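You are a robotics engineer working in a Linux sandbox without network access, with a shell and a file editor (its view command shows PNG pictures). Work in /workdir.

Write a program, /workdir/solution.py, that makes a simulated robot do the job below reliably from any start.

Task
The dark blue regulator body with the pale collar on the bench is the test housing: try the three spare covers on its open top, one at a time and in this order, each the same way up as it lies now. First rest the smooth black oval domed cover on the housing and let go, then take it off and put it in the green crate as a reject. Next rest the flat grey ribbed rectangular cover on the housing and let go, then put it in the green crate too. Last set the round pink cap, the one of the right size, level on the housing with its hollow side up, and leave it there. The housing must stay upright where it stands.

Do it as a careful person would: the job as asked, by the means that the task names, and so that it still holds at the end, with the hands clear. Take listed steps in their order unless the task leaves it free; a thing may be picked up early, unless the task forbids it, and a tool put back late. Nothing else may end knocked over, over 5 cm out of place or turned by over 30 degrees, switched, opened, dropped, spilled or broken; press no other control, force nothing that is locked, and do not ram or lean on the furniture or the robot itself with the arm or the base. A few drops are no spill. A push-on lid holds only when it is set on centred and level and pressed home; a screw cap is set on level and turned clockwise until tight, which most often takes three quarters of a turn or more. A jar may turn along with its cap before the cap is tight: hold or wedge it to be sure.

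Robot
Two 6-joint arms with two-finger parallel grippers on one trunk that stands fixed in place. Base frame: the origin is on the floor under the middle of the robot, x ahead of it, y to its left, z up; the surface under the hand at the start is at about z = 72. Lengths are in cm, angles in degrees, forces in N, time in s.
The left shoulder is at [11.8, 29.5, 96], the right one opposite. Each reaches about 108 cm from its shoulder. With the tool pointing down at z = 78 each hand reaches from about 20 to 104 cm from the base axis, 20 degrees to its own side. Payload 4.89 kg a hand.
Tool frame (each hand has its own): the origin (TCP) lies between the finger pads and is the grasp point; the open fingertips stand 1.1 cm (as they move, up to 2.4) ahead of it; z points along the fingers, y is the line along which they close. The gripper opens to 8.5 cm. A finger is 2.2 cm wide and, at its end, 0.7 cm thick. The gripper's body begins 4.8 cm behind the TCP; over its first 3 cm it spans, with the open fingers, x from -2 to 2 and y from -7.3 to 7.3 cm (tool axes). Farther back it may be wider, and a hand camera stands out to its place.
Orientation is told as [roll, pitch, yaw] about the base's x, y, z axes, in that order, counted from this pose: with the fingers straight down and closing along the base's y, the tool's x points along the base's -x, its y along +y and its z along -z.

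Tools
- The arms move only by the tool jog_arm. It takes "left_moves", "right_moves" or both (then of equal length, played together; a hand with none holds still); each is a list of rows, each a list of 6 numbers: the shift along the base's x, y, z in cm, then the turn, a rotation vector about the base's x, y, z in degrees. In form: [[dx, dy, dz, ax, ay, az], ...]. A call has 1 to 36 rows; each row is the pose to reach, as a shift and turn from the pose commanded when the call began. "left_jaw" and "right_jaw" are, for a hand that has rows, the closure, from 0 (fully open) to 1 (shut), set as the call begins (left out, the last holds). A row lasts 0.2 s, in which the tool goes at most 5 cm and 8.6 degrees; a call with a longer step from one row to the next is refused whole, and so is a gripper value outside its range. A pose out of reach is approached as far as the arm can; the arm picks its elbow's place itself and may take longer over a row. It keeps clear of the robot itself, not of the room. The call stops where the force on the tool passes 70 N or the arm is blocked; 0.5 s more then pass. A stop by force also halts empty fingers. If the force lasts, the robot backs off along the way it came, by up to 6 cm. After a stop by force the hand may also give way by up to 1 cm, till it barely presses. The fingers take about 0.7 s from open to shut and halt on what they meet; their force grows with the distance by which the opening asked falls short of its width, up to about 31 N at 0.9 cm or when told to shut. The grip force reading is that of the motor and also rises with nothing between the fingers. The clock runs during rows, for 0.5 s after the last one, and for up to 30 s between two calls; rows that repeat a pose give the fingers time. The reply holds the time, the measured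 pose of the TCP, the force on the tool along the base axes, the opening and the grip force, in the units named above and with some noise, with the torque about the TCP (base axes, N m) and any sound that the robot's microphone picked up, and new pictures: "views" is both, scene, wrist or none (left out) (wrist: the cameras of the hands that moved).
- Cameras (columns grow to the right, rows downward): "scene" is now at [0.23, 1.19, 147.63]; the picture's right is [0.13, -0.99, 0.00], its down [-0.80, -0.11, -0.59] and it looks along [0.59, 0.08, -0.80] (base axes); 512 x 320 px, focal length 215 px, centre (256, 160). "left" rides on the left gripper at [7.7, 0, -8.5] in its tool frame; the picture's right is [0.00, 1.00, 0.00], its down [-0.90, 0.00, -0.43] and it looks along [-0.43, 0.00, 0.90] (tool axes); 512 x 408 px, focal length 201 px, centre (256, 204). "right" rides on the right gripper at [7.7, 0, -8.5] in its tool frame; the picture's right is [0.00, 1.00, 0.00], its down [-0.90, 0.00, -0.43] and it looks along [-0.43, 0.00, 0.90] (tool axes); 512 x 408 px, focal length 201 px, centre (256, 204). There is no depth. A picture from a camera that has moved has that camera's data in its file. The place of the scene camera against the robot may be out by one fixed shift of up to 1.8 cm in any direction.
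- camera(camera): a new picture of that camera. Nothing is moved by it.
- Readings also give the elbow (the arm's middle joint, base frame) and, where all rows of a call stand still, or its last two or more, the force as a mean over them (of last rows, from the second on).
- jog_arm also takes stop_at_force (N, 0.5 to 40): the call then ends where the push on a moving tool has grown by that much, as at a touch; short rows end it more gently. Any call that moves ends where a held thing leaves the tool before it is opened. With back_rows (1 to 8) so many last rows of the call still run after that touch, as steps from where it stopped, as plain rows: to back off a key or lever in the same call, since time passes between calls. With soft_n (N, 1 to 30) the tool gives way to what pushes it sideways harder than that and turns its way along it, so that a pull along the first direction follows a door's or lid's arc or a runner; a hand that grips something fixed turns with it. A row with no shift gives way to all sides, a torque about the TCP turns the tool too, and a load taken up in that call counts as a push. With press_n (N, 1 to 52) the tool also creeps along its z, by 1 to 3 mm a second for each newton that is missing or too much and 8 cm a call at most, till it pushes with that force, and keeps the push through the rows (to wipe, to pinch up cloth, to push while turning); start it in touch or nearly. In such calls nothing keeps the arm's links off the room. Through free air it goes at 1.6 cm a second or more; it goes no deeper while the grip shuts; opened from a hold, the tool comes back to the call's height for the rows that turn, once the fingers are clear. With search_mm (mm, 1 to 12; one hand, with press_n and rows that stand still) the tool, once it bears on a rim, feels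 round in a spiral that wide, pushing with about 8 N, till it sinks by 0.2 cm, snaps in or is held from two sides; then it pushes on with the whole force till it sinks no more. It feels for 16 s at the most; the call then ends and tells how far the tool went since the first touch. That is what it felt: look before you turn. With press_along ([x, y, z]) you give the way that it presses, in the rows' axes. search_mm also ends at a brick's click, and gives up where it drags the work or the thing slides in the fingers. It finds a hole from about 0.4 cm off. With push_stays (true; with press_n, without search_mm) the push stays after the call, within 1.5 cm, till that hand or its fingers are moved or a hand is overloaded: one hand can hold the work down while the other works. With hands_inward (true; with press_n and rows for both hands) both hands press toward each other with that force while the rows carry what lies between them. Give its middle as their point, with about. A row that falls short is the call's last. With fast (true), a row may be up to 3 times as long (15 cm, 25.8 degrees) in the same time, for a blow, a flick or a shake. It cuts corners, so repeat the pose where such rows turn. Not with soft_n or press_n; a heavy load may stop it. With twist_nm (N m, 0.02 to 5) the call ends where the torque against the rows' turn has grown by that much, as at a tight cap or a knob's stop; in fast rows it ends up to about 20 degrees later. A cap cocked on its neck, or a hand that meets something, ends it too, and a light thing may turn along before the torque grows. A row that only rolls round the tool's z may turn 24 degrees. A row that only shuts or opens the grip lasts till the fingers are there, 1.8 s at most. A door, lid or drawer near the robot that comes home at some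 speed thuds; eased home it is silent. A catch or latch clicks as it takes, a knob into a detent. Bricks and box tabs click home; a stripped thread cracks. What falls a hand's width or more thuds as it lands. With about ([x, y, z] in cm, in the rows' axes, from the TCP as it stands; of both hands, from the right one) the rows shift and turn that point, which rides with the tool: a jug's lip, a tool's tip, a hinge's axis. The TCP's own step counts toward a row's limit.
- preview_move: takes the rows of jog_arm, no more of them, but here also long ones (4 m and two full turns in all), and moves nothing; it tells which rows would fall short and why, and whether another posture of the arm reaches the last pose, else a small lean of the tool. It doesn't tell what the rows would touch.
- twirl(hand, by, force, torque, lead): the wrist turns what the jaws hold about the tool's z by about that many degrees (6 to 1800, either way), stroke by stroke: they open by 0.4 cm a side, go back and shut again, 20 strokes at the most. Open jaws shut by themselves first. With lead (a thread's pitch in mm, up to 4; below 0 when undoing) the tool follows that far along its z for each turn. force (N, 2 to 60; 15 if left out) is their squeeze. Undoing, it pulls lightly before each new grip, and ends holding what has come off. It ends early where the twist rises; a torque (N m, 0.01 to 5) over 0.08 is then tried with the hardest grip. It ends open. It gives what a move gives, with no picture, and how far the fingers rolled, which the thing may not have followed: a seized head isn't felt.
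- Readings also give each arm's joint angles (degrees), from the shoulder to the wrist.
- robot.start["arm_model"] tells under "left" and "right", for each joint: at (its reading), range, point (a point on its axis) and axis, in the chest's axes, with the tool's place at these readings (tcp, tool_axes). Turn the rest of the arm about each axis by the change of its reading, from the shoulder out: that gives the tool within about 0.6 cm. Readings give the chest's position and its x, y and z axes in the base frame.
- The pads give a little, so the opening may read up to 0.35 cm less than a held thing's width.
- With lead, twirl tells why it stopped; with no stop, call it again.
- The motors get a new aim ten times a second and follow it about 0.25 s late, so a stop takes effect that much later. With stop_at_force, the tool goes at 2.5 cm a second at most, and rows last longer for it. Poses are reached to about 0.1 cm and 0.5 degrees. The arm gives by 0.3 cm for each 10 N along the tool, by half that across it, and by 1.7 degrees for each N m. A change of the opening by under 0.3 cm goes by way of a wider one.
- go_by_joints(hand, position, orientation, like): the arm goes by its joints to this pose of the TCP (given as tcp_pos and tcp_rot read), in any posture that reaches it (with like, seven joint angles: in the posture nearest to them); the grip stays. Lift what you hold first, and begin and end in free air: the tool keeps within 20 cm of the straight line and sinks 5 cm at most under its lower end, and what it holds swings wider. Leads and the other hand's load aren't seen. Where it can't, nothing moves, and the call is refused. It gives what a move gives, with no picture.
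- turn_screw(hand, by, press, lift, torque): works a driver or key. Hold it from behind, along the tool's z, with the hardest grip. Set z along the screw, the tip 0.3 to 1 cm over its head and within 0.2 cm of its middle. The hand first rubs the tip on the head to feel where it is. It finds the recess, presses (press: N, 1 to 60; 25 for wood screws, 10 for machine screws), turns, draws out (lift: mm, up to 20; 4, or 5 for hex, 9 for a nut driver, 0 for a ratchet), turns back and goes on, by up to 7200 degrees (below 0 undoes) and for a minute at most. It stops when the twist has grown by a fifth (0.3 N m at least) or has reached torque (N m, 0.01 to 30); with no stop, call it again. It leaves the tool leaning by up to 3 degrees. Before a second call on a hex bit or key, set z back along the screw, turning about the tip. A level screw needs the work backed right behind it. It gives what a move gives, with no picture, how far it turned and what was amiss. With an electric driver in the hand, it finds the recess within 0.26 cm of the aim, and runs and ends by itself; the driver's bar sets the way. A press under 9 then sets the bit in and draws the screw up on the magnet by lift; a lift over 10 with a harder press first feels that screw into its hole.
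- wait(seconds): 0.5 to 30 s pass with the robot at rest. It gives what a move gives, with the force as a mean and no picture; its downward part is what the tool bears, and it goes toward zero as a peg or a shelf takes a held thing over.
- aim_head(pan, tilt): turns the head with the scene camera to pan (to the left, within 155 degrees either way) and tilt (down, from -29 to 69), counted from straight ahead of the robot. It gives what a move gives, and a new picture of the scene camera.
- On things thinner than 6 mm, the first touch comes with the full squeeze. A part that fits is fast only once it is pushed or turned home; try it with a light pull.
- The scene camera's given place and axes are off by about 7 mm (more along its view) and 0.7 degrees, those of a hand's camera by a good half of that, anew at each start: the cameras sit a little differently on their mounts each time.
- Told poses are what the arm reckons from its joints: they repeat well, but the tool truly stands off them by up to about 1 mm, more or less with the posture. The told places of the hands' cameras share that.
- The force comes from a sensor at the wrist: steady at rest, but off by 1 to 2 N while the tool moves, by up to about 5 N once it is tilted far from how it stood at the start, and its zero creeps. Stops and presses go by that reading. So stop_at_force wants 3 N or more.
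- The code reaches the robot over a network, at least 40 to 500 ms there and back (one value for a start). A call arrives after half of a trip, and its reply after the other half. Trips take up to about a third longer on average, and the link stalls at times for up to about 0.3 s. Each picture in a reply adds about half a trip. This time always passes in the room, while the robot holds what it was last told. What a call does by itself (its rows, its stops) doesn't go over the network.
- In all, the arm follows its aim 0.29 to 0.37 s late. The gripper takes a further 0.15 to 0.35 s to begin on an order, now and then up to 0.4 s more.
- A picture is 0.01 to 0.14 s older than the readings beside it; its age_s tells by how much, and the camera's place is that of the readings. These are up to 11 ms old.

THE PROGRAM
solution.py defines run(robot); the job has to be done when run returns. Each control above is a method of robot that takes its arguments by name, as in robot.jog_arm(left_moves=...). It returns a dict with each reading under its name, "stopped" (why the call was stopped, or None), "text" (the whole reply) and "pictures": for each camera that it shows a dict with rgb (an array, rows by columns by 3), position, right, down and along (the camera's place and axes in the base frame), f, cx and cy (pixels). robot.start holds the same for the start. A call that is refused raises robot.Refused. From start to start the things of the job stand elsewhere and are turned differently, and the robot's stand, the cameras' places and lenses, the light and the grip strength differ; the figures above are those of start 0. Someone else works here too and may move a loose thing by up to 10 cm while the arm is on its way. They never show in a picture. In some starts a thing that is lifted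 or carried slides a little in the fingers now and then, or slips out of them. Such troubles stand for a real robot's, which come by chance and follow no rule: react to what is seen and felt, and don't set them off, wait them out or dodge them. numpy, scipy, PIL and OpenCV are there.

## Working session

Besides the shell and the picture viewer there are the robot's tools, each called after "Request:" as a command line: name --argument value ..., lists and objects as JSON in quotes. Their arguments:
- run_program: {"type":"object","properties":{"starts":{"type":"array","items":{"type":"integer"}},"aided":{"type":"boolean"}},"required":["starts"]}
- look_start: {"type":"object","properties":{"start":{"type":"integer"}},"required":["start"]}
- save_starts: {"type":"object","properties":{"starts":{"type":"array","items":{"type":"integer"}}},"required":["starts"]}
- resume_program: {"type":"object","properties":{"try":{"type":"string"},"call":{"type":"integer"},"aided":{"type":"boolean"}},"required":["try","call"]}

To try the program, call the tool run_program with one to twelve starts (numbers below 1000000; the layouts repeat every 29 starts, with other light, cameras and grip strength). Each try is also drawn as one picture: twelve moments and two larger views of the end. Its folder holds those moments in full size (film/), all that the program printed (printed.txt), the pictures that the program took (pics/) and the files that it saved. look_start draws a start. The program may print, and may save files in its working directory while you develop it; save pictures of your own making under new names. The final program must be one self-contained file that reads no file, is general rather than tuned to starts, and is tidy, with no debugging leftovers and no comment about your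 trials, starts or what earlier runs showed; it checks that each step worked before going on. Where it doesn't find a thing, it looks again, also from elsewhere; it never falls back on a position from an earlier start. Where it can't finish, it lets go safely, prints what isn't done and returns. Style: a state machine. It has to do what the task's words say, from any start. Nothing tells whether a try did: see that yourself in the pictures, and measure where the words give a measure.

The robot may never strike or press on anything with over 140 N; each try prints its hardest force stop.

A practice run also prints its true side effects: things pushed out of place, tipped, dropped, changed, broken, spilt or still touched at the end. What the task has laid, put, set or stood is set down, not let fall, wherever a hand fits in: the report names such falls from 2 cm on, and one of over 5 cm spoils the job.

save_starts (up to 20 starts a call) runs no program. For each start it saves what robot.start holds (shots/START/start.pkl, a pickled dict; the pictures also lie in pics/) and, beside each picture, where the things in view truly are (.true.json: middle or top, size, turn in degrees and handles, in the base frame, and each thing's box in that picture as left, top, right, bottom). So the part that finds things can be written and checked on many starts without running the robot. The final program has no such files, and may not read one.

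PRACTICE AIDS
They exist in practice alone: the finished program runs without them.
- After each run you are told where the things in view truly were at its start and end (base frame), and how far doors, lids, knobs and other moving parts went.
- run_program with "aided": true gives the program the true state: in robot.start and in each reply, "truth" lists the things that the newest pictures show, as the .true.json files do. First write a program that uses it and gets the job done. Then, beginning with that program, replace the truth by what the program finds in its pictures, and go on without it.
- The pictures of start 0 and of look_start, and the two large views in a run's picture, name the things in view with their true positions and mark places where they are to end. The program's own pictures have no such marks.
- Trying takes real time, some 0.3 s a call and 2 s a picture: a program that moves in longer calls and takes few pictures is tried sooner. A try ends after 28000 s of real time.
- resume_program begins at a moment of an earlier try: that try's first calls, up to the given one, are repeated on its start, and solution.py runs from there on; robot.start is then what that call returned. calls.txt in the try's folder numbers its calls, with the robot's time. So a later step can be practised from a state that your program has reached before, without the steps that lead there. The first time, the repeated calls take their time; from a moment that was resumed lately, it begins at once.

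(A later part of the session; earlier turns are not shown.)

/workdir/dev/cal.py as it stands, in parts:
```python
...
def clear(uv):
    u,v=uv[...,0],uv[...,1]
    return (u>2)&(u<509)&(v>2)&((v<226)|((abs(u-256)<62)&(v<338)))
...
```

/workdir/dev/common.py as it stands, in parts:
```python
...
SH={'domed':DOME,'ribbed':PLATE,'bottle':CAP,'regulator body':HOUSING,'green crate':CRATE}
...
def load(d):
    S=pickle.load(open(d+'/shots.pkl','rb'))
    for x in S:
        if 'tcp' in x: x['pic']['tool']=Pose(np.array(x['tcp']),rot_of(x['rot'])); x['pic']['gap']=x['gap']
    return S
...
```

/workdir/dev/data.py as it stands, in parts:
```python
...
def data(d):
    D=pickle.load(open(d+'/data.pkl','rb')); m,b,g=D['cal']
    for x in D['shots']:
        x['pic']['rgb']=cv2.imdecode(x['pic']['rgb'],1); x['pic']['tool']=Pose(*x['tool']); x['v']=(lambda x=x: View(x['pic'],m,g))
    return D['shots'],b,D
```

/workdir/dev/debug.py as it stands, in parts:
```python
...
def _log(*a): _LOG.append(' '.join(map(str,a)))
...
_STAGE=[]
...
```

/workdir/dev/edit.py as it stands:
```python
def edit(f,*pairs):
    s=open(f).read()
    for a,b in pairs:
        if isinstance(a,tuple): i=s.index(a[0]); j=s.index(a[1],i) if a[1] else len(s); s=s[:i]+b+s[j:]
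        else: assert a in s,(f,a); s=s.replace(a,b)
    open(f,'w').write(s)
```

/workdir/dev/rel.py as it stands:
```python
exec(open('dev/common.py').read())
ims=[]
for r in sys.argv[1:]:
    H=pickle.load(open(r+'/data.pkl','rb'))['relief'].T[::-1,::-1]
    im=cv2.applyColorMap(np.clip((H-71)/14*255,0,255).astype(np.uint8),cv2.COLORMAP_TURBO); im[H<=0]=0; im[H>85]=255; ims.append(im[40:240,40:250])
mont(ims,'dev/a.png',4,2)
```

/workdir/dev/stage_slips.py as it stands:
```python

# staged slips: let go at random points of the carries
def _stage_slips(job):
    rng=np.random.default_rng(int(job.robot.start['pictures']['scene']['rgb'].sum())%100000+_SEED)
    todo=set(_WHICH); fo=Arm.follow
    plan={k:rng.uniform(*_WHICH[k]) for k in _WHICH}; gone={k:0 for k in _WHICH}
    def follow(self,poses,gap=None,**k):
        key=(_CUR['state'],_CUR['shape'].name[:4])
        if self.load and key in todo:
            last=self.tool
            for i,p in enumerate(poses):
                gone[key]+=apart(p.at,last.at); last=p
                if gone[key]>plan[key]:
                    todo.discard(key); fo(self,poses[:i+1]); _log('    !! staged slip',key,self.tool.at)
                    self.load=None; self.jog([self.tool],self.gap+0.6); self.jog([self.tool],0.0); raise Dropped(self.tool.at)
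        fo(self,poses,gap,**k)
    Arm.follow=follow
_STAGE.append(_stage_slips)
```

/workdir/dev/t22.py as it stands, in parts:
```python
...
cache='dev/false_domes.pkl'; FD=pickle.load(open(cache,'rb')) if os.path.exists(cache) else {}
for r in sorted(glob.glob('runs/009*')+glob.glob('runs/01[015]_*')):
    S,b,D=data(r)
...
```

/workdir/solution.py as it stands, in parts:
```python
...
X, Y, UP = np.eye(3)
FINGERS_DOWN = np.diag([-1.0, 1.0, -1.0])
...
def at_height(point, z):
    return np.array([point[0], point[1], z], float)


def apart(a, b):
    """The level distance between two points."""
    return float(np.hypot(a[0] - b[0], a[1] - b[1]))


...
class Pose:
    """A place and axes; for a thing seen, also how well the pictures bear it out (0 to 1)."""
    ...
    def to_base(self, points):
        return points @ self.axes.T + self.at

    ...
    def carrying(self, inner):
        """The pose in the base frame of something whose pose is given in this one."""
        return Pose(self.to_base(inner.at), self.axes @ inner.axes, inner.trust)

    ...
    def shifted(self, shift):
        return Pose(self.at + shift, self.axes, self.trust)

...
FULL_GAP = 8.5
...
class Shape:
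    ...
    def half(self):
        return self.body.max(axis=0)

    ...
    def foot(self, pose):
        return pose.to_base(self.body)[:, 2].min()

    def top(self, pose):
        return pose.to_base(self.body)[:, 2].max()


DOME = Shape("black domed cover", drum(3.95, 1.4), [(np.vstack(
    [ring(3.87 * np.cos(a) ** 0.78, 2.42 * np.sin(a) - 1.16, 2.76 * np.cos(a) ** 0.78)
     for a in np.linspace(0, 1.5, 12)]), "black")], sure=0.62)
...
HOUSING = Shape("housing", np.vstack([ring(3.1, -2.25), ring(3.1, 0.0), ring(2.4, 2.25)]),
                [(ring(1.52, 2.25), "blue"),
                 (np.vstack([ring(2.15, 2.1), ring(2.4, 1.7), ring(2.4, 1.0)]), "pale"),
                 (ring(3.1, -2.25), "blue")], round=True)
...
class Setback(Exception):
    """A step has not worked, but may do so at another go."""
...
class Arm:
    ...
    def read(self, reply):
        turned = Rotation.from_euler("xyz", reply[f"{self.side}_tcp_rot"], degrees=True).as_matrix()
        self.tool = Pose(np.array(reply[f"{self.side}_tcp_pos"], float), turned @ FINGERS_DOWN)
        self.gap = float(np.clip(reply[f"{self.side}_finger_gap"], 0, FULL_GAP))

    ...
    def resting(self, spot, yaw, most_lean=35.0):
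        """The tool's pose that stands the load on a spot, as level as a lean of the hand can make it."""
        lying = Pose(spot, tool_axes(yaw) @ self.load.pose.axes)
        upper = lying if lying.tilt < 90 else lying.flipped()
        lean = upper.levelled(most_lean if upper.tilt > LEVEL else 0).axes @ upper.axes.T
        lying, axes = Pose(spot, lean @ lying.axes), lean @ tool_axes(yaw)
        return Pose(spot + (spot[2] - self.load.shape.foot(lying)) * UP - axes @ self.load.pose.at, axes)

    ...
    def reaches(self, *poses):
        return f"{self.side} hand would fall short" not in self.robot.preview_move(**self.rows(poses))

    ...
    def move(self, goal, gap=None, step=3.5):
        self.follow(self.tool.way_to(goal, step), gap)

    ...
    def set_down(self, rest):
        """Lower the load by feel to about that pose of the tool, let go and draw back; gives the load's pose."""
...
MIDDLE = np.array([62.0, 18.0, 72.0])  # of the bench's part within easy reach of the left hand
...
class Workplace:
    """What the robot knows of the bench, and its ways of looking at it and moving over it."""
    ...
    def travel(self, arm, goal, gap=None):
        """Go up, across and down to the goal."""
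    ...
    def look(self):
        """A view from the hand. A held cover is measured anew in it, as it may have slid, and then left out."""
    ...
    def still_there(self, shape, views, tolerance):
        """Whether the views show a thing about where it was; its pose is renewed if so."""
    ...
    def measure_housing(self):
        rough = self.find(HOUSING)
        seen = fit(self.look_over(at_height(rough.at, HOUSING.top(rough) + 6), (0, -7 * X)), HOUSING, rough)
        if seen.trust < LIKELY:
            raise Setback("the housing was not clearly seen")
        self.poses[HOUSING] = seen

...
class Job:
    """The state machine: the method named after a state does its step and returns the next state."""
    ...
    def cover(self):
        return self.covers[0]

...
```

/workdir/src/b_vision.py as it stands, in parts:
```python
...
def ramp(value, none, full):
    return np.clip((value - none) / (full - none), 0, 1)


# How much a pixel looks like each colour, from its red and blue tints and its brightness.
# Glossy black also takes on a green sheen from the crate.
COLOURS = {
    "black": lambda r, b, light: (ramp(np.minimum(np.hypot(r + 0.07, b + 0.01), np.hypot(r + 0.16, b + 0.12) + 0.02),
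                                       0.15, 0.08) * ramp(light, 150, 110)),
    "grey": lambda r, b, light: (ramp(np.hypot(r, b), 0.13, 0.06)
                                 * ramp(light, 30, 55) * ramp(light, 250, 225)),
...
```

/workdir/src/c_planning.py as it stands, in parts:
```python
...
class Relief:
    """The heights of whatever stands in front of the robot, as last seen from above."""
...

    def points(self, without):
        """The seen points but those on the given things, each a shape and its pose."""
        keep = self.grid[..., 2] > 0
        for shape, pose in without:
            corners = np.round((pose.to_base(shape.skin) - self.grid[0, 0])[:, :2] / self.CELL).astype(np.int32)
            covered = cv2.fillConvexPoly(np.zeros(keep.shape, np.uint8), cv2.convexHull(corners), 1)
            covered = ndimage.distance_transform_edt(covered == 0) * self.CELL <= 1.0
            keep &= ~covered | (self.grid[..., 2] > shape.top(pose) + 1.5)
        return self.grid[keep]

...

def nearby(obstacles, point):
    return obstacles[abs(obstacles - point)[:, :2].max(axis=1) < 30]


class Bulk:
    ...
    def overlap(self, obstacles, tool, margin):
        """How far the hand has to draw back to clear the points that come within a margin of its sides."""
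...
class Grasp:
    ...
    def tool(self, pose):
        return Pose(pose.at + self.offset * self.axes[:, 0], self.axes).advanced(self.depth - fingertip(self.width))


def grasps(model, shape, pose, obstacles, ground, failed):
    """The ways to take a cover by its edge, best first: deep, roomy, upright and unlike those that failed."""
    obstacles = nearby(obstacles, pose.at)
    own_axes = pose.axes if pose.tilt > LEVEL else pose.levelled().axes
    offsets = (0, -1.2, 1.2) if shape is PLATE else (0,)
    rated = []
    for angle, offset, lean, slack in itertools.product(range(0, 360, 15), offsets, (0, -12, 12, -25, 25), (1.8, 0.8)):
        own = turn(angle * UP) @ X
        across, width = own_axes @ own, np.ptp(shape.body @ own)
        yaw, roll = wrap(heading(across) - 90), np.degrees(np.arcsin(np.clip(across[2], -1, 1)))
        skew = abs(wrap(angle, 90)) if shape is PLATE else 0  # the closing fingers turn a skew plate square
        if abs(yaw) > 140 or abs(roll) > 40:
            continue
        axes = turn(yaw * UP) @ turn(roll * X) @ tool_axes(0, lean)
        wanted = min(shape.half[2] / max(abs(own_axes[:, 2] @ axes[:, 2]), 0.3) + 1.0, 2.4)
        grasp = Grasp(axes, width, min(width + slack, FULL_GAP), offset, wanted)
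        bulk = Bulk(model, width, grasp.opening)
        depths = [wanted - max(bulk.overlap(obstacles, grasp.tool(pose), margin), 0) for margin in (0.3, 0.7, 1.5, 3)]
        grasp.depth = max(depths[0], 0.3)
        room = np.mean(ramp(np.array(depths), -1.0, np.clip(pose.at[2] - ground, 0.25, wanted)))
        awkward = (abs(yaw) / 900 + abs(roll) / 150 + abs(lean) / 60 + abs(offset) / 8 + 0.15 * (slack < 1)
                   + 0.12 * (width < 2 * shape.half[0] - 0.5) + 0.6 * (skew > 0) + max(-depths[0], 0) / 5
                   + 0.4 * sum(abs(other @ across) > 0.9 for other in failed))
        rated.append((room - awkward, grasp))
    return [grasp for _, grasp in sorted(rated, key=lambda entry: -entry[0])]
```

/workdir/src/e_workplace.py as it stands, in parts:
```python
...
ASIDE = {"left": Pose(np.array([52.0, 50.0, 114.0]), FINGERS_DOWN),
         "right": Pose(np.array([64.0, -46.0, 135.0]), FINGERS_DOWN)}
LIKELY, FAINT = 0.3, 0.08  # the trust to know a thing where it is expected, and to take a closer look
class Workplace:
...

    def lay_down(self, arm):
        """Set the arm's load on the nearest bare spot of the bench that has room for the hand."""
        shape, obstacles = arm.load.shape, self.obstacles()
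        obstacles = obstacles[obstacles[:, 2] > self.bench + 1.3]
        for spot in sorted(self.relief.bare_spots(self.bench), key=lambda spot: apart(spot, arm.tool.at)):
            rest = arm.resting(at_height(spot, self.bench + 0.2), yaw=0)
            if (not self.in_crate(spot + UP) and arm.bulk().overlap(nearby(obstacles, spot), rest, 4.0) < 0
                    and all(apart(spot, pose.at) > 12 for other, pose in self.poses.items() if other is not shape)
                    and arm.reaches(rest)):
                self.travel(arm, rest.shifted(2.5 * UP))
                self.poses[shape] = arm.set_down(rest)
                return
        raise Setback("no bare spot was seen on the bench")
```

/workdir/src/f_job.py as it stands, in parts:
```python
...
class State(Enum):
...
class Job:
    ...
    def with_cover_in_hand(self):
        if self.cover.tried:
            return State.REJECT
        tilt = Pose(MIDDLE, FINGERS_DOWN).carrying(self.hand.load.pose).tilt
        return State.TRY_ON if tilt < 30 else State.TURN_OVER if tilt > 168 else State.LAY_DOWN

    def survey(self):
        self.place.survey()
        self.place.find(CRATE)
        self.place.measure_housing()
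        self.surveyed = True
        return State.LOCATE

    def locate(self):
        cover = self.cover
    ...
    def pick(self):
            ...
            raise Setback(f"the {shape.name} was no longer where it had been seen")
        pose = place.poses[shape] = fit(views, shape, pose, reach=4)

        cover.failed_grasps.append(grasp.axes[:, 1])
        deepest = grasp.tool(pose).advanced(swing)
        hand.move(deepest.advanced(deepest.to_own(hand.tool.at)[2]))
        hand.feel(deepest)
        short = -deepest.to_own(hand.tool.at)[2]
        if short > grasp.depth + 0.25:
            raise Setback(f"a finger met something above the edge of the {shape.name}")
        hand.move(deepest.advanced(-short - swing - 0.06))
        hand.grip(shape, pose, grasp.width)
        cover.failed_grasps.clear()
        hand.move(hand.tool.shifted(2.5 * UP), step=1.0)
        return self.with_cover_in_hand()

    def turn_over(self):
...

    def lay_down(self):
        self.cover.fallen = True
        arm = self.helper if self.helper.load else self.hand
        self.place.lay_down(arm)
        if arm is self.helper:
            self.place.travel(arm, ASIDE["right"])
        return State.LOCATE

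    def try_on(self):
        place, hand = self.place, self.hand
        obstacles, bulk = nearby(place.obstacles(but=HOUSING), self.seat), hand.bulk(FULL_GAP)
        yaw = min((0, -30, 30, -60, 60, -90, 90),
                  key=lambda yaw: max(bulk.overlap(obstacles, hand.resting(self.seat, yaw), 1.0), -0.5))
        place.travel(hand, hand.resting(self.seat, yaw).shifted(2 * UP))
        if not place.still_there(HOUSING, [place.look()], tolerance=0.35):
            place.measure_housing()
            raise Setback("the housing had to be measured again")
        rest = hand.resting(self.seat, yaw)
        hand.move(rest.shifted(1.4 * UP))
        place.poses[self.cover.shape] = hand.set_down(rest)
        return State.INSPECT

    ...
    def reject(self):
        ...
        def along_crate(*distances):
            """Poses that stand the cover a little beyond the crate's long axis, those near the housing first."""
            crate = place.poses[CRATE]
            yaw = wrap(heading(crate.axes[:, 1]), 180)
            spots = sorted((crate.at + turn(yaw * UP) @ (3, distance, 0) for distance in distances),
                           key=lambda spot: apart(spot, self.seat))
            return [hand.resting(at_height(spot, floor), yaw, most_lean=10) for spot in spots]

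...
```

View /workdir/dev/a.png

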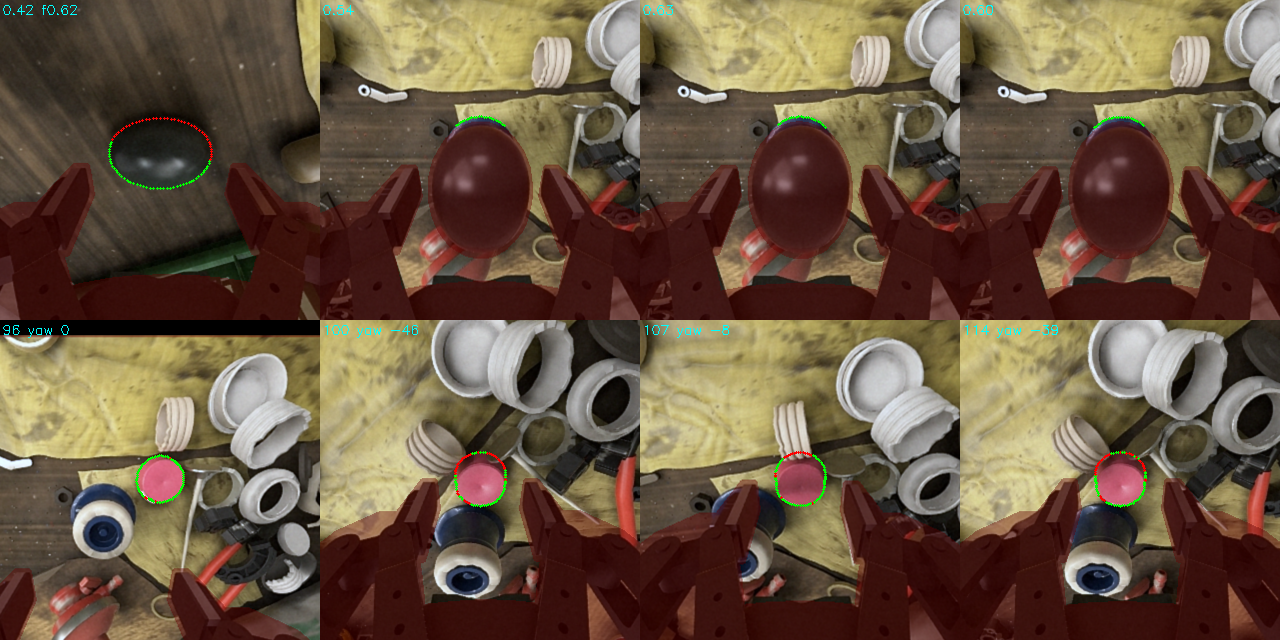

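```bash
cd /workdir && python - <<'E'
exec(open('dev/edit.py').read())
edit('src/b_vision.py',
('# Glossy black also takes on a green sheen from the crate.','# Glossy black also takes on a green or olive sheen from the crate and the bench.'),
(('    "black": lambda','    "grey": lambda'),'''    "black": lambda r, b, light: (ramp(np.hypot(r + 0.06, b + 0.1), 0.24, 0.17) * ramp(r + b / 2, 0.03, -0.02)
                                  * ramp(light, 150, 110)),
'''))
edit('src/c_planning.py',
('''        if abs(yaw) > 140 or abs(roll) > 40:
''','''        if abs(yaw) > 140 or abs(roll) > 40 or (skew and offset):
'''))
edit('src/f_job.py',
('''        tilt = Pose(MIDDLE, FINGERS_DOWN).carrying(self.hand.load.pose).tilt
        return State.TRY_ON if tilt < 30 else State.TURN_OVER if tilt > 168 else State.LAY_DOWN
''','''        load = self.hand.load
        tilt = Pose(MIDDLE, FINGERS_DOWN).carrying(load.pose).tilt
        if tilt < 30:
            return State.TRY_ON
        square = load.width < 2 * load.shape.half[0] + 0.1
        return State.TURN_OVER if tilt > 172 and square else State.LAY_DOWN
'''),
('short > grasp.depth + 0.25:','short > grasp.depth + min(shape.half[2], 0.55):'),
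('''            place.measure_housing()
            raise Setback("the housing had to be measured again")
        rest = hand.resting(self.seat, yaw)
''','''            place.measure_housing()
            yaw = self.bring_over_housing()
            place.look()
        rest = hand.resting(self.seat, yaw)
'''),
(('    def try_on(','        if not place.still_there(HOUSING, [place.look()]'),'''    def bring_over_housing(self):
        """Carry the cover to just over the housing's top; gives the hand's yaw, the least that has room there."""
        hand = self.hand
        obstacles, bulk = nearby(self.place.obstacles(but=HOUSING), self.seat), hand.bulk(FULL_GAP)
        yaw = min((0, -30, 30, -60, 60, -90, 90),
                  key=lambda yaw: max(bulk.overlap(obstacles, hand.resting(self.seat, yaw), 1.0), -0.5))
        self.place.travel(hand, hand.resting(self.seat, yaw).shifted(2 * UP))
        return yaw

    def try_on(self):
        place, hand = self.place, self.hand
        yaw = self.bring_over_housing()
'''),
('yaw, most_lean=10)','yaw, most_lean=0)'))
E
sed -i "s/runs\/01\[015\]_\*/runs\/01[0156]_*/" dev/t22.py
(python dev/t23.py 'runs/01[0156]_*' domed > /tmp/o1 &  python dev/t22.py > /tmp/o2; wait); cat /tmp/o1 /tmp/o2
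cat src/*.py > solution.py && cat >> solution.py <<'E'
def run(robot):
    p=Workplace(robot)
    for park in [(64,-46,135),(42,-39,142),(30,-35,150),(24,-30,150)]:
        try: p.helper.move(Pose(np.array(park,float),FINGERS_DOWN))
        except Setback as e: print(e)
        print(park,robot.wait(seconds=0.5)['right_joint angles'])
        for z in (106,98,78):
            print(' z',z,[''.join('#.'[p.hand.reaches(Pose(np.array([x,y,z],float),FINGERS_DOWN))] for y in (-15,-22,-29,-36,-42)) for x in (26,30,34,38)])
E
```

```text
domed true [(0.59, '010_start1', 48), (0.61, '010_start1', 41), (0.61, '010_start1', 62), (0.64, '010_start1', 69)] 0.92
   false [(0.66, [23.0, -33.0], '015_start103', 4), (0.61, [22.0, -31.0], '015_start27', 4), (0.61, [22.0, -33.0], '011_start9', 4), (0.57, [23.0, -33.0], '010_start5', 0), (0.57, [22.0, -32.0], '010_start1', 0)]
   close {'pick': [0.81, 0.83, 0.83], 'try_on': [0.88, 0.91, 0.92], 'inspect': [0.77, 0.81, 0.81], 'reject': [0.79, 0.81, 0.82]}
inspect-top    40 mean [-0.01  0.01  0.01] sd [0.08 0.07 0.81] max 0.2 trust [0.77 0.8  0.81] 0.91
locate         62 mean [-0.01 -0.01 -0.  ] sd [0.09 0.07 0.84] max 0.22 trust [0.85 0.85 0.87] 0.95
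pick           48 mean [ 0.03 -0.04  0.03] sd [0.07 0.08 1.22] max 0.23 trust [0.83 0.84 0.86] 0.95
pick-top       40 mean [-0.    0.01  0.03] sd [0.08 0.08 0.98] max 0.21 trust [0.83 0.83 0.83] 0.91
reject         19 mean [ 0.02  0.01 -0.03] sd [0.08 0.08 0.43] max 0.16 trust [0.8  0.81 0.82] 0.86
reject-held    14 mean [-0.   -0.02  0.95] sd [0.07 0.08 2.43] max 0.16 trust [0.74 0.75 0.78] 0.84
survey         20 mean [-0.03 -0.02  0.  ] sd [0.09 0.07 0.  ] max 0.18 trust [0.82 0.86 0.88] 0.93
try_on-held    15 mean [-0.   -0.02 -0.16] sd [0.06 0.09 1.8 ] max 0.19 trust [0.85 0.85 0.88] 0.94
[(0.46, [110.0, 61.0]), (0.41, [104.0, -25.0]), (0.41, [65.0, 62.0]), (0.41, [22.0, 60.0]), (0.4, [73.0, 55.0]), (0.39, [83.0, 64.0]), (0.39, [78.0, 49.0]), (0.38, [88.0, 60.0])]
```

Request:
run_program --starts '[103]' --aided true

```text
start 103: the program ran to its end; ended at 40 s after 248 calls; force stops 0; side effects: none; picture: runs/017_start103/film.png
truly, at the start (base frame, cm): domed plastic cover middle [42.8, 13.4, 73.4], turned 120.0 degrees; regulator body middle [81.4, 12.2, 74.6], turned -100.0 degrees; crate plastic top [35.5, -29.1, 73.2], turned -90.0 degrees; ribbed plastic cover middle [59.4, 7.9, 72.6], turned -168.0 degrees; bottle cap middle [40.4, 32.3, 72.8], turned 4.0 degrees; green crate middle [35.5, -29.1, 80.5], turned -90.0 degrees; yellow sack end middle [66.7, -14.9, 72.2], turned -90.0 degrees; broken plastic housing middle [64.9, -27.0, 73.4], turned 156.0 degrees; club hammer middle [61.7, -3.0, 73.9], turned -93.0 degrees; plastic chip middle [70.2, -23.7, 72.9], turned -86.0 degrees; cold chisel middle [73.8, -16.6, 73.1], turned -99.0 degrees; trodden yellow sack middle [63.9, 22.7, 72.2], turned -90.0 degrees
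truly, at the end (base frame, cm): domed plastic cover middle [42.8, 13.4, 73.4], turned 120.0 degrees; regulator body middle [81.4, 12.2, 74.6], turned -100.0 degrees; crate plastic top [35.5, -29.1, 73.2], turned -90.0 degrees; ribbed plastic cover middle [59.4, 7.9, 72.6], turned -168.0 degrees; bottle cap middle [40.4, 32.3, 72.8], turned 4.0 degrees; trodden yellow sack middle [63.9, 22.7, 72.2], turned -90.0 degrees
(64, -46, 135) [-17.3, 20.9, 0.0, 32.2, 53.1, 90.0, -17.2]
 z 106 ['.####', '.####', '..###', '...##']
 z 98 ['.####', '..###', '..###', '....#']
 z 78 ['...##', '.....', '.....', '.....']
(42, -39, 142) [-17.0, -5.4, 0.0, 50.1, 44.7, 90.0, -17.0]
 z 106 ['....#', '....#', '....#', '....#']
 z 98 ['.....', '.....', '.....', '....#']
 z 78 ['....#', '.....', '.....', '.....']
(30, -35, 150) [-16.2, -6.1, 0.0, 29.7, 23.5, 90.0, -16.2]
 z 106 ['....#', '....#', '....#', '....#']
 z 98 ['.....', '.....', '.....', '....#']
 z 78 ['.....', '.....', '.....', '.....']
(24, -30, 150) [-4.7, -10.1, 0.0, 31.7, 21.6, 90.0, -4.6]
 z 106 ['....#', '....#', '....#', '....#']
 z 98 ['.....', '.....', '.....', '....#']
 z 78 ['.....', '.....', '.....', '.....']
```

```bash
cd /workdir && sed -i 's/np.array(\[64.0, -46.0, 135.0\])/np.array([30.0, -35.0, 150.0])/' src/e_workplace.py && cat > dev/stage_flip.py <<'E'

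def _stage_flip(job):
    done=set(); w=Job.with_cover_in_hand
    def f(self):
        n=self.cover.shape.name[:4]
        if n in _FLIP and n not in done: done.add(n); _log('    !! staged flip'); return State.TURN_OVER
        return w(self)
    Job.with_cover_in_hand=f
_STAGE.append(_stage_flip)
E
cat > dev/brief.py <<'E'
import sys,re
for d in sys.argv[1:]:
    print('==',d); L=open(d+'/log.txt').read().split('\n'); head=''
    for l in L:
        if l[:1].isupper() and 't=' in l: head=re.sub(r' +t=\S+| call=\S+','',l); continue
        if 'it slipped out' in l and 'staged' in prev: continue
        prev=l
        m=re.search(r'err \[\s*(\S+)\s+(\S+)',l); t=re.search(r'trust (\S+)',l); tt=re.search(r'ttilt (\d+)',l); ti=re.search(r' tilt (\d+)',l)
        odd='!!' in l or l.startswith('end') or 'File' in l or 'Error' in l or (m and max(abs(float(m[1])),abs(float(m[2])))>0.35) or (t and float(t[1])<0.5) or (tt and (abs(int(tt[1])-int(ti[1]))>7 or 'study' in l and int(tt[1])>12)) or ('stop' in l and 'changed' not in l) or ('grip' in l and re.search(r'lean (2\d|[3-9]\d)',l))
        if odd: print(head,'|',re.sub(' +',' ',l)); head=' '
E
cat src/*.py dev/debug.py dev/stage_flip.py > solution.py; echo "_FLIP=('blac','pink')" >> solution.py
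```

```text
(no output)
```

Request:
run_program --starts '[20,21,17]' --aided true

```text
start 20: the program ran to its end; ended at 703 s after 364 calls; force stops 0; side effects: none; picture: runs/018_start20/film.png
truly, at the start (base frame, cm): domed plastic cover middle [45.5, 10.2, 73.4], turned 108.0 degrees; regulator body middle [86.4, 22.2, 74.6], turned -100.0 degrees; crate plastic top [40.5, -19.1, 73.2], turned -90.0 degrees; ribbed plastic cover middle [61.0, 18.0, 72.6], turned -90.0 degrees; bottle cap middle [49.9, 40.9, 72.8], turned 153.0 degrees; green crate middle [40.5, -19.1, 80.5], turned -90.0 degrees
truly, at the end (base frame, cm): domed plastic cover middle [43.5, -13.4, 74.6], turned 151.0 degrees; regulator body middle [86.4, 22.2, 74.6], turned -100.0 degrees; crate plastic top [40.5, -19.1, 73.2], turned -90.0 degrees; ribbed plastic cover middle [43.5, -25.0, 73.4], turned -91.0 degrees; bottle cap middle [86.4, 22.2, 77.7], turned 113.0 degrees; plastic ring middle [72.4, 17.8, 72.8], turned -96.0 degrees; trodden yellow sack middle [68.9, 32.7, 72.2], turned -90.0 degrees; club hammer middle [66.7, 7.0, 73.9], turned -93.0 degrees; threaded plastic ring middle [79.0, 27.0, 74.1], turned -1.0 degrees; plastic collar middle [86.4, 22.2, 76.2], turned -100.0 degrees; plastic cap middle [77.0, 32.6, 73.2], turned 146.0 degrees; small pawl middle [81.5, 14.3, 72.2], turned 57.0 degrees; zinc shard middle [81.0, 7.7, 73.0], turned -87.0 degrees; threaded plastic ring middle [79.6, 34.2, 74.3], turned 3.0 degrees; hex nut middle [84.6, 18.6, 72.3], turned -62.0 degrees; valve spindle middle [87.7, 30.2, 73.2], turned -89.0 degrees
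truly, parts that move: orange regulator knob turns from 0 (shut) to 90 (open) degrees: 0 at the start, 0 to 0 on the way, 0 at the end; red regulator knob turns from 0 (shut) to 90 (open) degrees: -0 at the start, -0 to -0 on the way, -0 at the end; pliers handle turns from 0 (shut) to 28 (open) degrees: 0 at the start, 0 to 0 on the way, 0 at the end
Done: both rejects were tried and are in the crate, and the pink cap is on the housing.

start 21: the program ran to its end; ended at 309 s after 211 calls; force stops 0; side effects: dome is still touched; picture: runs/018_start21/film.png
truly, at the start (base frame, cm): domed plastic cover middle [41.1, 10.9, 73.4], turned 87.0 degrees; regulator body middle [81.4, 17.2, 74.6], turned -100.0 degrees; crate plastic top [35.5, -24.1, 73.2], turned -90.0 degrees; ribbed plastic cover middle [56.2, 13.9, 72.6], turned 127.0 degrees; bottle cap middle [48.0, 22.6, 72.8], turned -153.0 degrees
truly, at the end (base frame, cm): domed plastic cover middle [48.2, 0.0, 111.2], turned 166.0 degrees; regulator body middle [81.4, 17.2, 74.6], turned -100.0 degrees; crate plastic top [35.5, -24.1, 73.2], turned -90.0 degrees; ribbed plastic cover middle [56.2, 13.9, 72.6], turned 127.0 degrees; bottle cap middle [48.0, 22.6, 72.8], turned -153.0 degrees; open cream sack middle [45.7, 72.5, 81.6], turned -90.0 degrees; green crate middle [35.5, -24.1, 80.5], turned -90.0 degrees; club hammer middle [61.7, 2.0, 73.9], turned -93.0 degrees; yellow sack end middle [66.7, -9.9, 72.2], turned -90.0 degrees
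truly, parts that move: orange regulator knob turns from 0 (shut) to 90 (open) degrees: 0 at the start, 0 to 0 on the way, 0 at the end; red regulator knob turns from 0 (shut) to 90 (open) degrees: -0 at the start, -0 to -0 on the way, -0 at the end; pliers handle turns from 0 (shut) to 28 (open) degrees: 0 at the start, 0 to 0 on the way, 0 at the end
Setback in LAY_DOWN: no bare spot was seen on the bench
Setback in LAY_DOWN: no bare spot was seen on the bench
Setback in LAY_DOWN: no bare spot was seen on the bench
Setback in LAY_DOWN: no bare spot was seen on the bench
Setback in LAY_DOWN: no bare spot was seen on the bench
Setback in LAY_DOWN: no bare spot was seen on the bench
Setback in LAY_DOWN: no bare spot was seen on the bench
Setback in LAY_DOWN: no bare spot was seen on the bench
Setback in LAY_DOWN: no bare spot was seen on the bench
Setback in GIVE_UP: no bare spot was seen on the bench
Not done: the black domed cover has not been tried on the housing.
Not done: the grey ribbed cover has not been tried on the housing.
Not done: the pink cap has not been left on the housing.

start 17: the program ran to its end; ended at 161 s after 78 calls; force stops 0; side effects: dome is still touched; picture: runs/018_start17/film.png
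truly, at the start (base frame, cm): domed plastic cover middle [50.5, 9.1, 73.4], turned -59.0 degrees; regulator body middle [91.4, 17.2, 74.6], turned -100.0 degrees; crate plastic top [45.5, -24.1, 73.2], turned -90.0 degrees; ribbed plastic cover middle [66.0, 13.0, 72.6], turned -90.0 degrees; bottle cap middle [55.8, 23.0, 72.8], turned -90.0 degrees; green crate middle [45.5, -24.1, 80.5], turned -90.0 degrees
truly, at the end (base frame, cm): domed plastic cover middle [48.0, 0.0, 111.1], turned -119.0 degrees; regulator body middle [91.4, 17.2, 74.6], turned -100.0 degrees; crate plastic top [45.5, -24.1, 73.2], turned -90.0 degrees; ribbed plastic cover middle [66.0, 13.0, 72.6], turned -90.0 degrees; bottle cap middle [55.8, 23.0, 72.8], turned -90.0 degrees; open cream sack middle [55.7, 72.5, 81.6], turned -90.0 degrees; green crate middle [45.5, -24.1, 80.5], turned -90.0 degrees
truly, parts that move: red regulator knob turns from 0 (shut) to 90 (open) degrees: -0 at the start, -0 to -0 on the way, -0 at the end
Setback in LAY_DOWN: no bare spot was seen on the bench
Setback in LAY_DOWN: no bare spot was seen on the bench
Setback in LAY_DOWN: no bare spot was seen on the bench
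Setback in LAY_DOWN: no bare spot was seen on the bench
Setback in LAY_DOWN: no bare spot was seen on the bench
Setback in LAY_DOWN: no bare spot was seen on the bench
Setback in LAY_DOWN: no bare spot was seen on the bench
Setback in LAY_DOWN: no bare spot was seen on the bench
Setback in LAY_DOWN: no bare spot was seen on the bench
Setback in GIVE_UP: no bare spot was seen on the bench
Not done: the black domed cover has not been tried on the housing.
Not done: the grey ribbed cover has not been tried on the housing.
Not done: the pink cap has not been left on the housing.
```

```bash
cd /workdir && python dev/brief.py runs/018_* | cut -c1-220
```

```text
== runs/018_start17
PICK black shot=20 |  !! staged flip
TURN_OVER black shot=22 |  grip w 7.9 gap 7.96 yaw 55 lean 90 rel [ 0.01 -0.07 0.8 ]
LAY_DOWN black shot=23 |  !! no bare spot was seen on the bench
LAY_DOWN black shot=23 |  !! no bare spot was seen on the bench
LAY_DOWN black shot=23 |  !! no bare spot was seen on the bench
LAY_DOWN black shot=23 |  !! no bare spot was seen on the bench
LAY_DOWN black shot=23 |  !! no bare spot was seen on the bench
LAY_DOWN black shot=23 |  !! no bare spot was seen on the bench
LAY_DOWN black shot=23 |  !! no bare spot was seen on the bench
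LAY_DOWN black shot=23 |  !! no bare spot was seen on the bench
LAY_DOWN black shot=23 |  !! no bare spot was seen on the bench
GIVE_UP black shot=23 |  !! no bare spot was seen on the bench
  | end t 160.7 cpu 20
== runs/018_start20
PICK black shot=20 |  !! staged flip
TURN_OVER black shot=22 |  grip w 7.9 gap 7.85 yaw 55 lean 90 rel [-0.09 0.01 0.92]
LOCATE black shot=23 |  study from [42.09 13.95 75.53] 0.59 -> black d [42.12 13.95 73.32] tilt 179 trust 0.80 err [ 0.02 0.05 -0.08] ttilt 180
TURN_OVER black shot=30 |  grip w 7.9 gap 7.52 yaw 55 lean 90 rel [0.04 0.01 0.82]
PICK pink shot=58 |  !! staged flip
TURN_OVER pink shot=60 |  grip w 3.8 gap 3.53 yaw 55 lean 90 rel [-0.04 0.04 1.87]
LOCATE pink shot=61 |  study from [48. 14.01 71.32] 0.19 -> pink ca [47.98 14.01 72.68] tilt 179 trust 0.84 err [-0.02 0.01 -0.12] ttilt 180
TURN_OVER pink shot=68 |  grip w 3.8 gap 3.73 yaw 55 lean 90 rel [-0. -0.1 1.8]
NEXT pink shot=79 | end t 702.9 cpu 60
== runs/018_start21
PICK black shot=20 |  !! staged flip
TURN_OVER black shot=22 |  grip w 7.9 gap 7.80 yaw 55 lean 90 rel [-0.05 -0.02 0.99]
LOCATE black shot=23 |  study from [59.99 26. 75.76] 0.91 -> black d [60.01 26.02 73.72] tilt 179 trust 0.93 err [ 0.01 -0.08 -0.08] ttilt 180
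TURN_OVER black shot=30 |  grip w 7.9 gap 7.63 yaw 55 lean 90 rel [-0.12 -0. 0.8 ]
LAY_DOWN black shot=31 |  !! no bare spot was seen on the bench
LAY_DOWN black shot=31 |  !! no bare spot was seen on the bench
LAY_DOWN black shot=31 |  !! no bare spot was seen on the bench
LAY_DOWN black shot=31 |  !! no bare spot was seen on the bench
LAY_DOWN black shot=31 |  !! no bare spot was seen on the bench
LAY_DOWN black shot=31 |  !! no bare spot was seen on the bench
LAY_DOWN black shot=31 |  !! no bare spot was seen on the bench
LAY_DOWN black shot=31 |  !! no bare spot was seen on the bench
LAY_DOWN black shot=31 |  !! no bare spot was seen on the bench
GIVE_UP black shot=31 |  !! no bare spot was seen on the bench
  | end t 270.9 cpu 29
```

```bash
cd /workdir && python dev/rel.py runs/018_start17 runs/018_start21 runs/015_start103
```

```text
(no output)
```

View /workdir/dev/a.png

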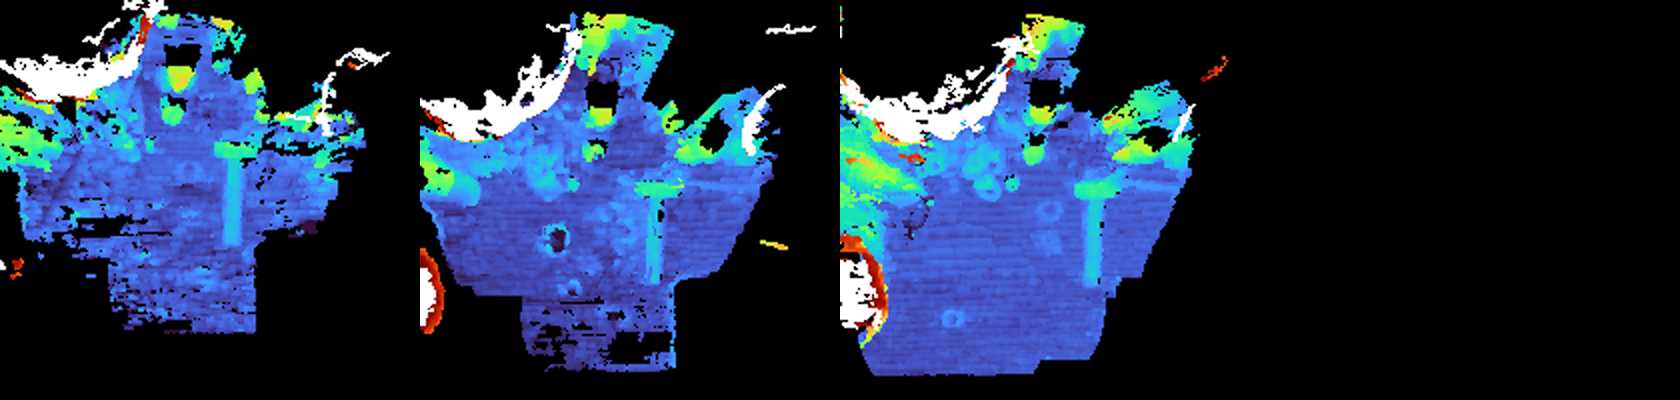

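```bash
cd /workdir && python - <<'E'
exec(open('dev/edit.py').read())
edit('src/c_planning.py',
(('    def points(self, without)','def nearby('),'''    def under(self, shape, pose):
        """The cells that a thing covers."""
        corners = np.round((pose.to_base(shape.skin) - self.grid[0, 0])[:, :2] / self.CELL).astype(np.int32)
        outline = cv2.fillConvexPoly(np.zeros(self.tall.shape, np.uint8), cv2.convexHull(corners), 1)
        near = ndimage.distance_transform_edt(outline == 0) * self.CELL <= 1.0
        return near & (self.grid[..., 2] <= shape.top(pose) + 1.5)

    def vacate(self, shape, pose):
        self.grid[self.under(shape, pose), 2] = shape.foot(pose)

    def points(self, without):
        """The seen points but those on the given things, each a shape and its pose."""
        keep = self.grid[..., 2] > 0
        for shape, pose in without:
            keep &= ~self.under(shape, pose)
        return self.grid[keep]

    def bare_spots(self, bench, things):
        """Points of the bench, each with the radius of the level room around it."""
        heights = self.grid[..., 2]
        bare = ndimage.binary_closing(heights > bench - 1.2, iterations=5)
        bare &= ndimage.median_filter(heights, 5) < bench + 1.2
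        for shape, pose in things:
            bare &= ~self.under(shape, pose)
        room = ndimage.distance_transform_edt(bare)[::4, ::4] * self.CELL
        return list(zip(self.grid[::4, ::4][room > 0], room[room > 0]))


'''))
edit('src/e_workplace.py',
(('    def lay_down(',None),'''    def lay_down(self, arm):
        """Set the arm's load on a roomy bare spot of the bench nearby."""
        shape, obstacles = arm.load.shape, self.obstacles()
        obstacles = obstacles[obstacles[:, 2] > self.bench + 1.8]
        spots = self.relief.bare_spots(self.bench, [thing for thing in self.poses.items() if thing[0] is not shape])
        for spot, room in sorted(spots, key=lambda entry: apart(entry[0], arm.tool.at) / 15 - min(entry[1], 9)):
            rest = arm.resting(at_height(spot, self.bench + 0.2), yaw=0)
            if room > shape.radius and arm.bulk().overlap(nearby(obstacles, spot), rest, 2.0) < 0 and arm.reaches(rest):
                self.travel(arm, rest.shifted(2.5 * UP))
                self.poses[shape] = arm.set_down(rest)
                return
        raise Setback("no bare spot was seen on the bench")
'''))
edit('src/f_job.py',
('''        cover.failed_grasps.clear()
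''','''        cover.failed_grasps.clear()
        if not seated:
            place.relief.vacate(shape, pose)
'''))
E
cat > dev/t27.py <<'E'
exec(open('dev/common.py').read())
for r in sorted(glob.glob('runs/01[568]_*')):
    D=pickle.load(open(r+'/data.pkl','rb')); b=D['cal'][1]; R=Relief(); R.grid[...,2]=D['relief']
    x=[x for x in D['shots'] if x['tag']=='pick'][0]; P={SH[n]:Pose(*p) for n,p in x['poses'].items()}
    R.vacate(DOME,P.pop(DOME)); s=R.bare_spots(b,P.items())
    s=[e for e in sorted(s,key=lambda e:apart(e[0],(48,0))/15-min(e[1],9)) if apart(e[0],(6,-42))<90]
    print(r[5:],s[0][0],round(s[0][1],1),sum(e[1]>4 for e in s),end=' ; ')
E
python dev/t27.py; cat src/*.py dev/debug.py dev/stage_slips.py > solution.py; cat >> solution.py <<'E'
_SEED=1
_WHICH={('try_on','blac'):(28,42),('reject','blac'):(54,62),('try_on','grey'):(14,26),('reject','grey'):(54,64),('try_on','pink'):(26,42)}
E
```

```text
015_start103 [42.    4.   72.33] 9.2 266 ; 015_start104 [48.    6.   72.98] 9.0 164 ; 015_start11 [46. 14. 72.] 9.9 152 ; 015_start14 [44.   12.   72.21] 10.0 168 ; 015_start19 [40.    6.   72.09] 9.0 250 ; 015_start25 [40.    6.   72.19] 9.0 238 ; 015_start27 [40.   14.   72.78] 10.4 204 ; 015_start7 [42.    4.   71.63] 9.0 237 ; 016_start10 [40.    6.   72.82] 9.0 237 ; 016_start12 [42.    8.   72.05] 9.2 123 ; 016_start3 [40.    8.   72.08] 10.0 225 ; 016_start6 [40.    8.   72.51] 10.6 220 ; 018_start17 [48.    6.   72.54] 9.0 93 ; 018_start20 [48.   18.   72.22] 9.5 172 ; 018_start21 [ 62.   -10.    72.45] 8.9 119 ; 
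```

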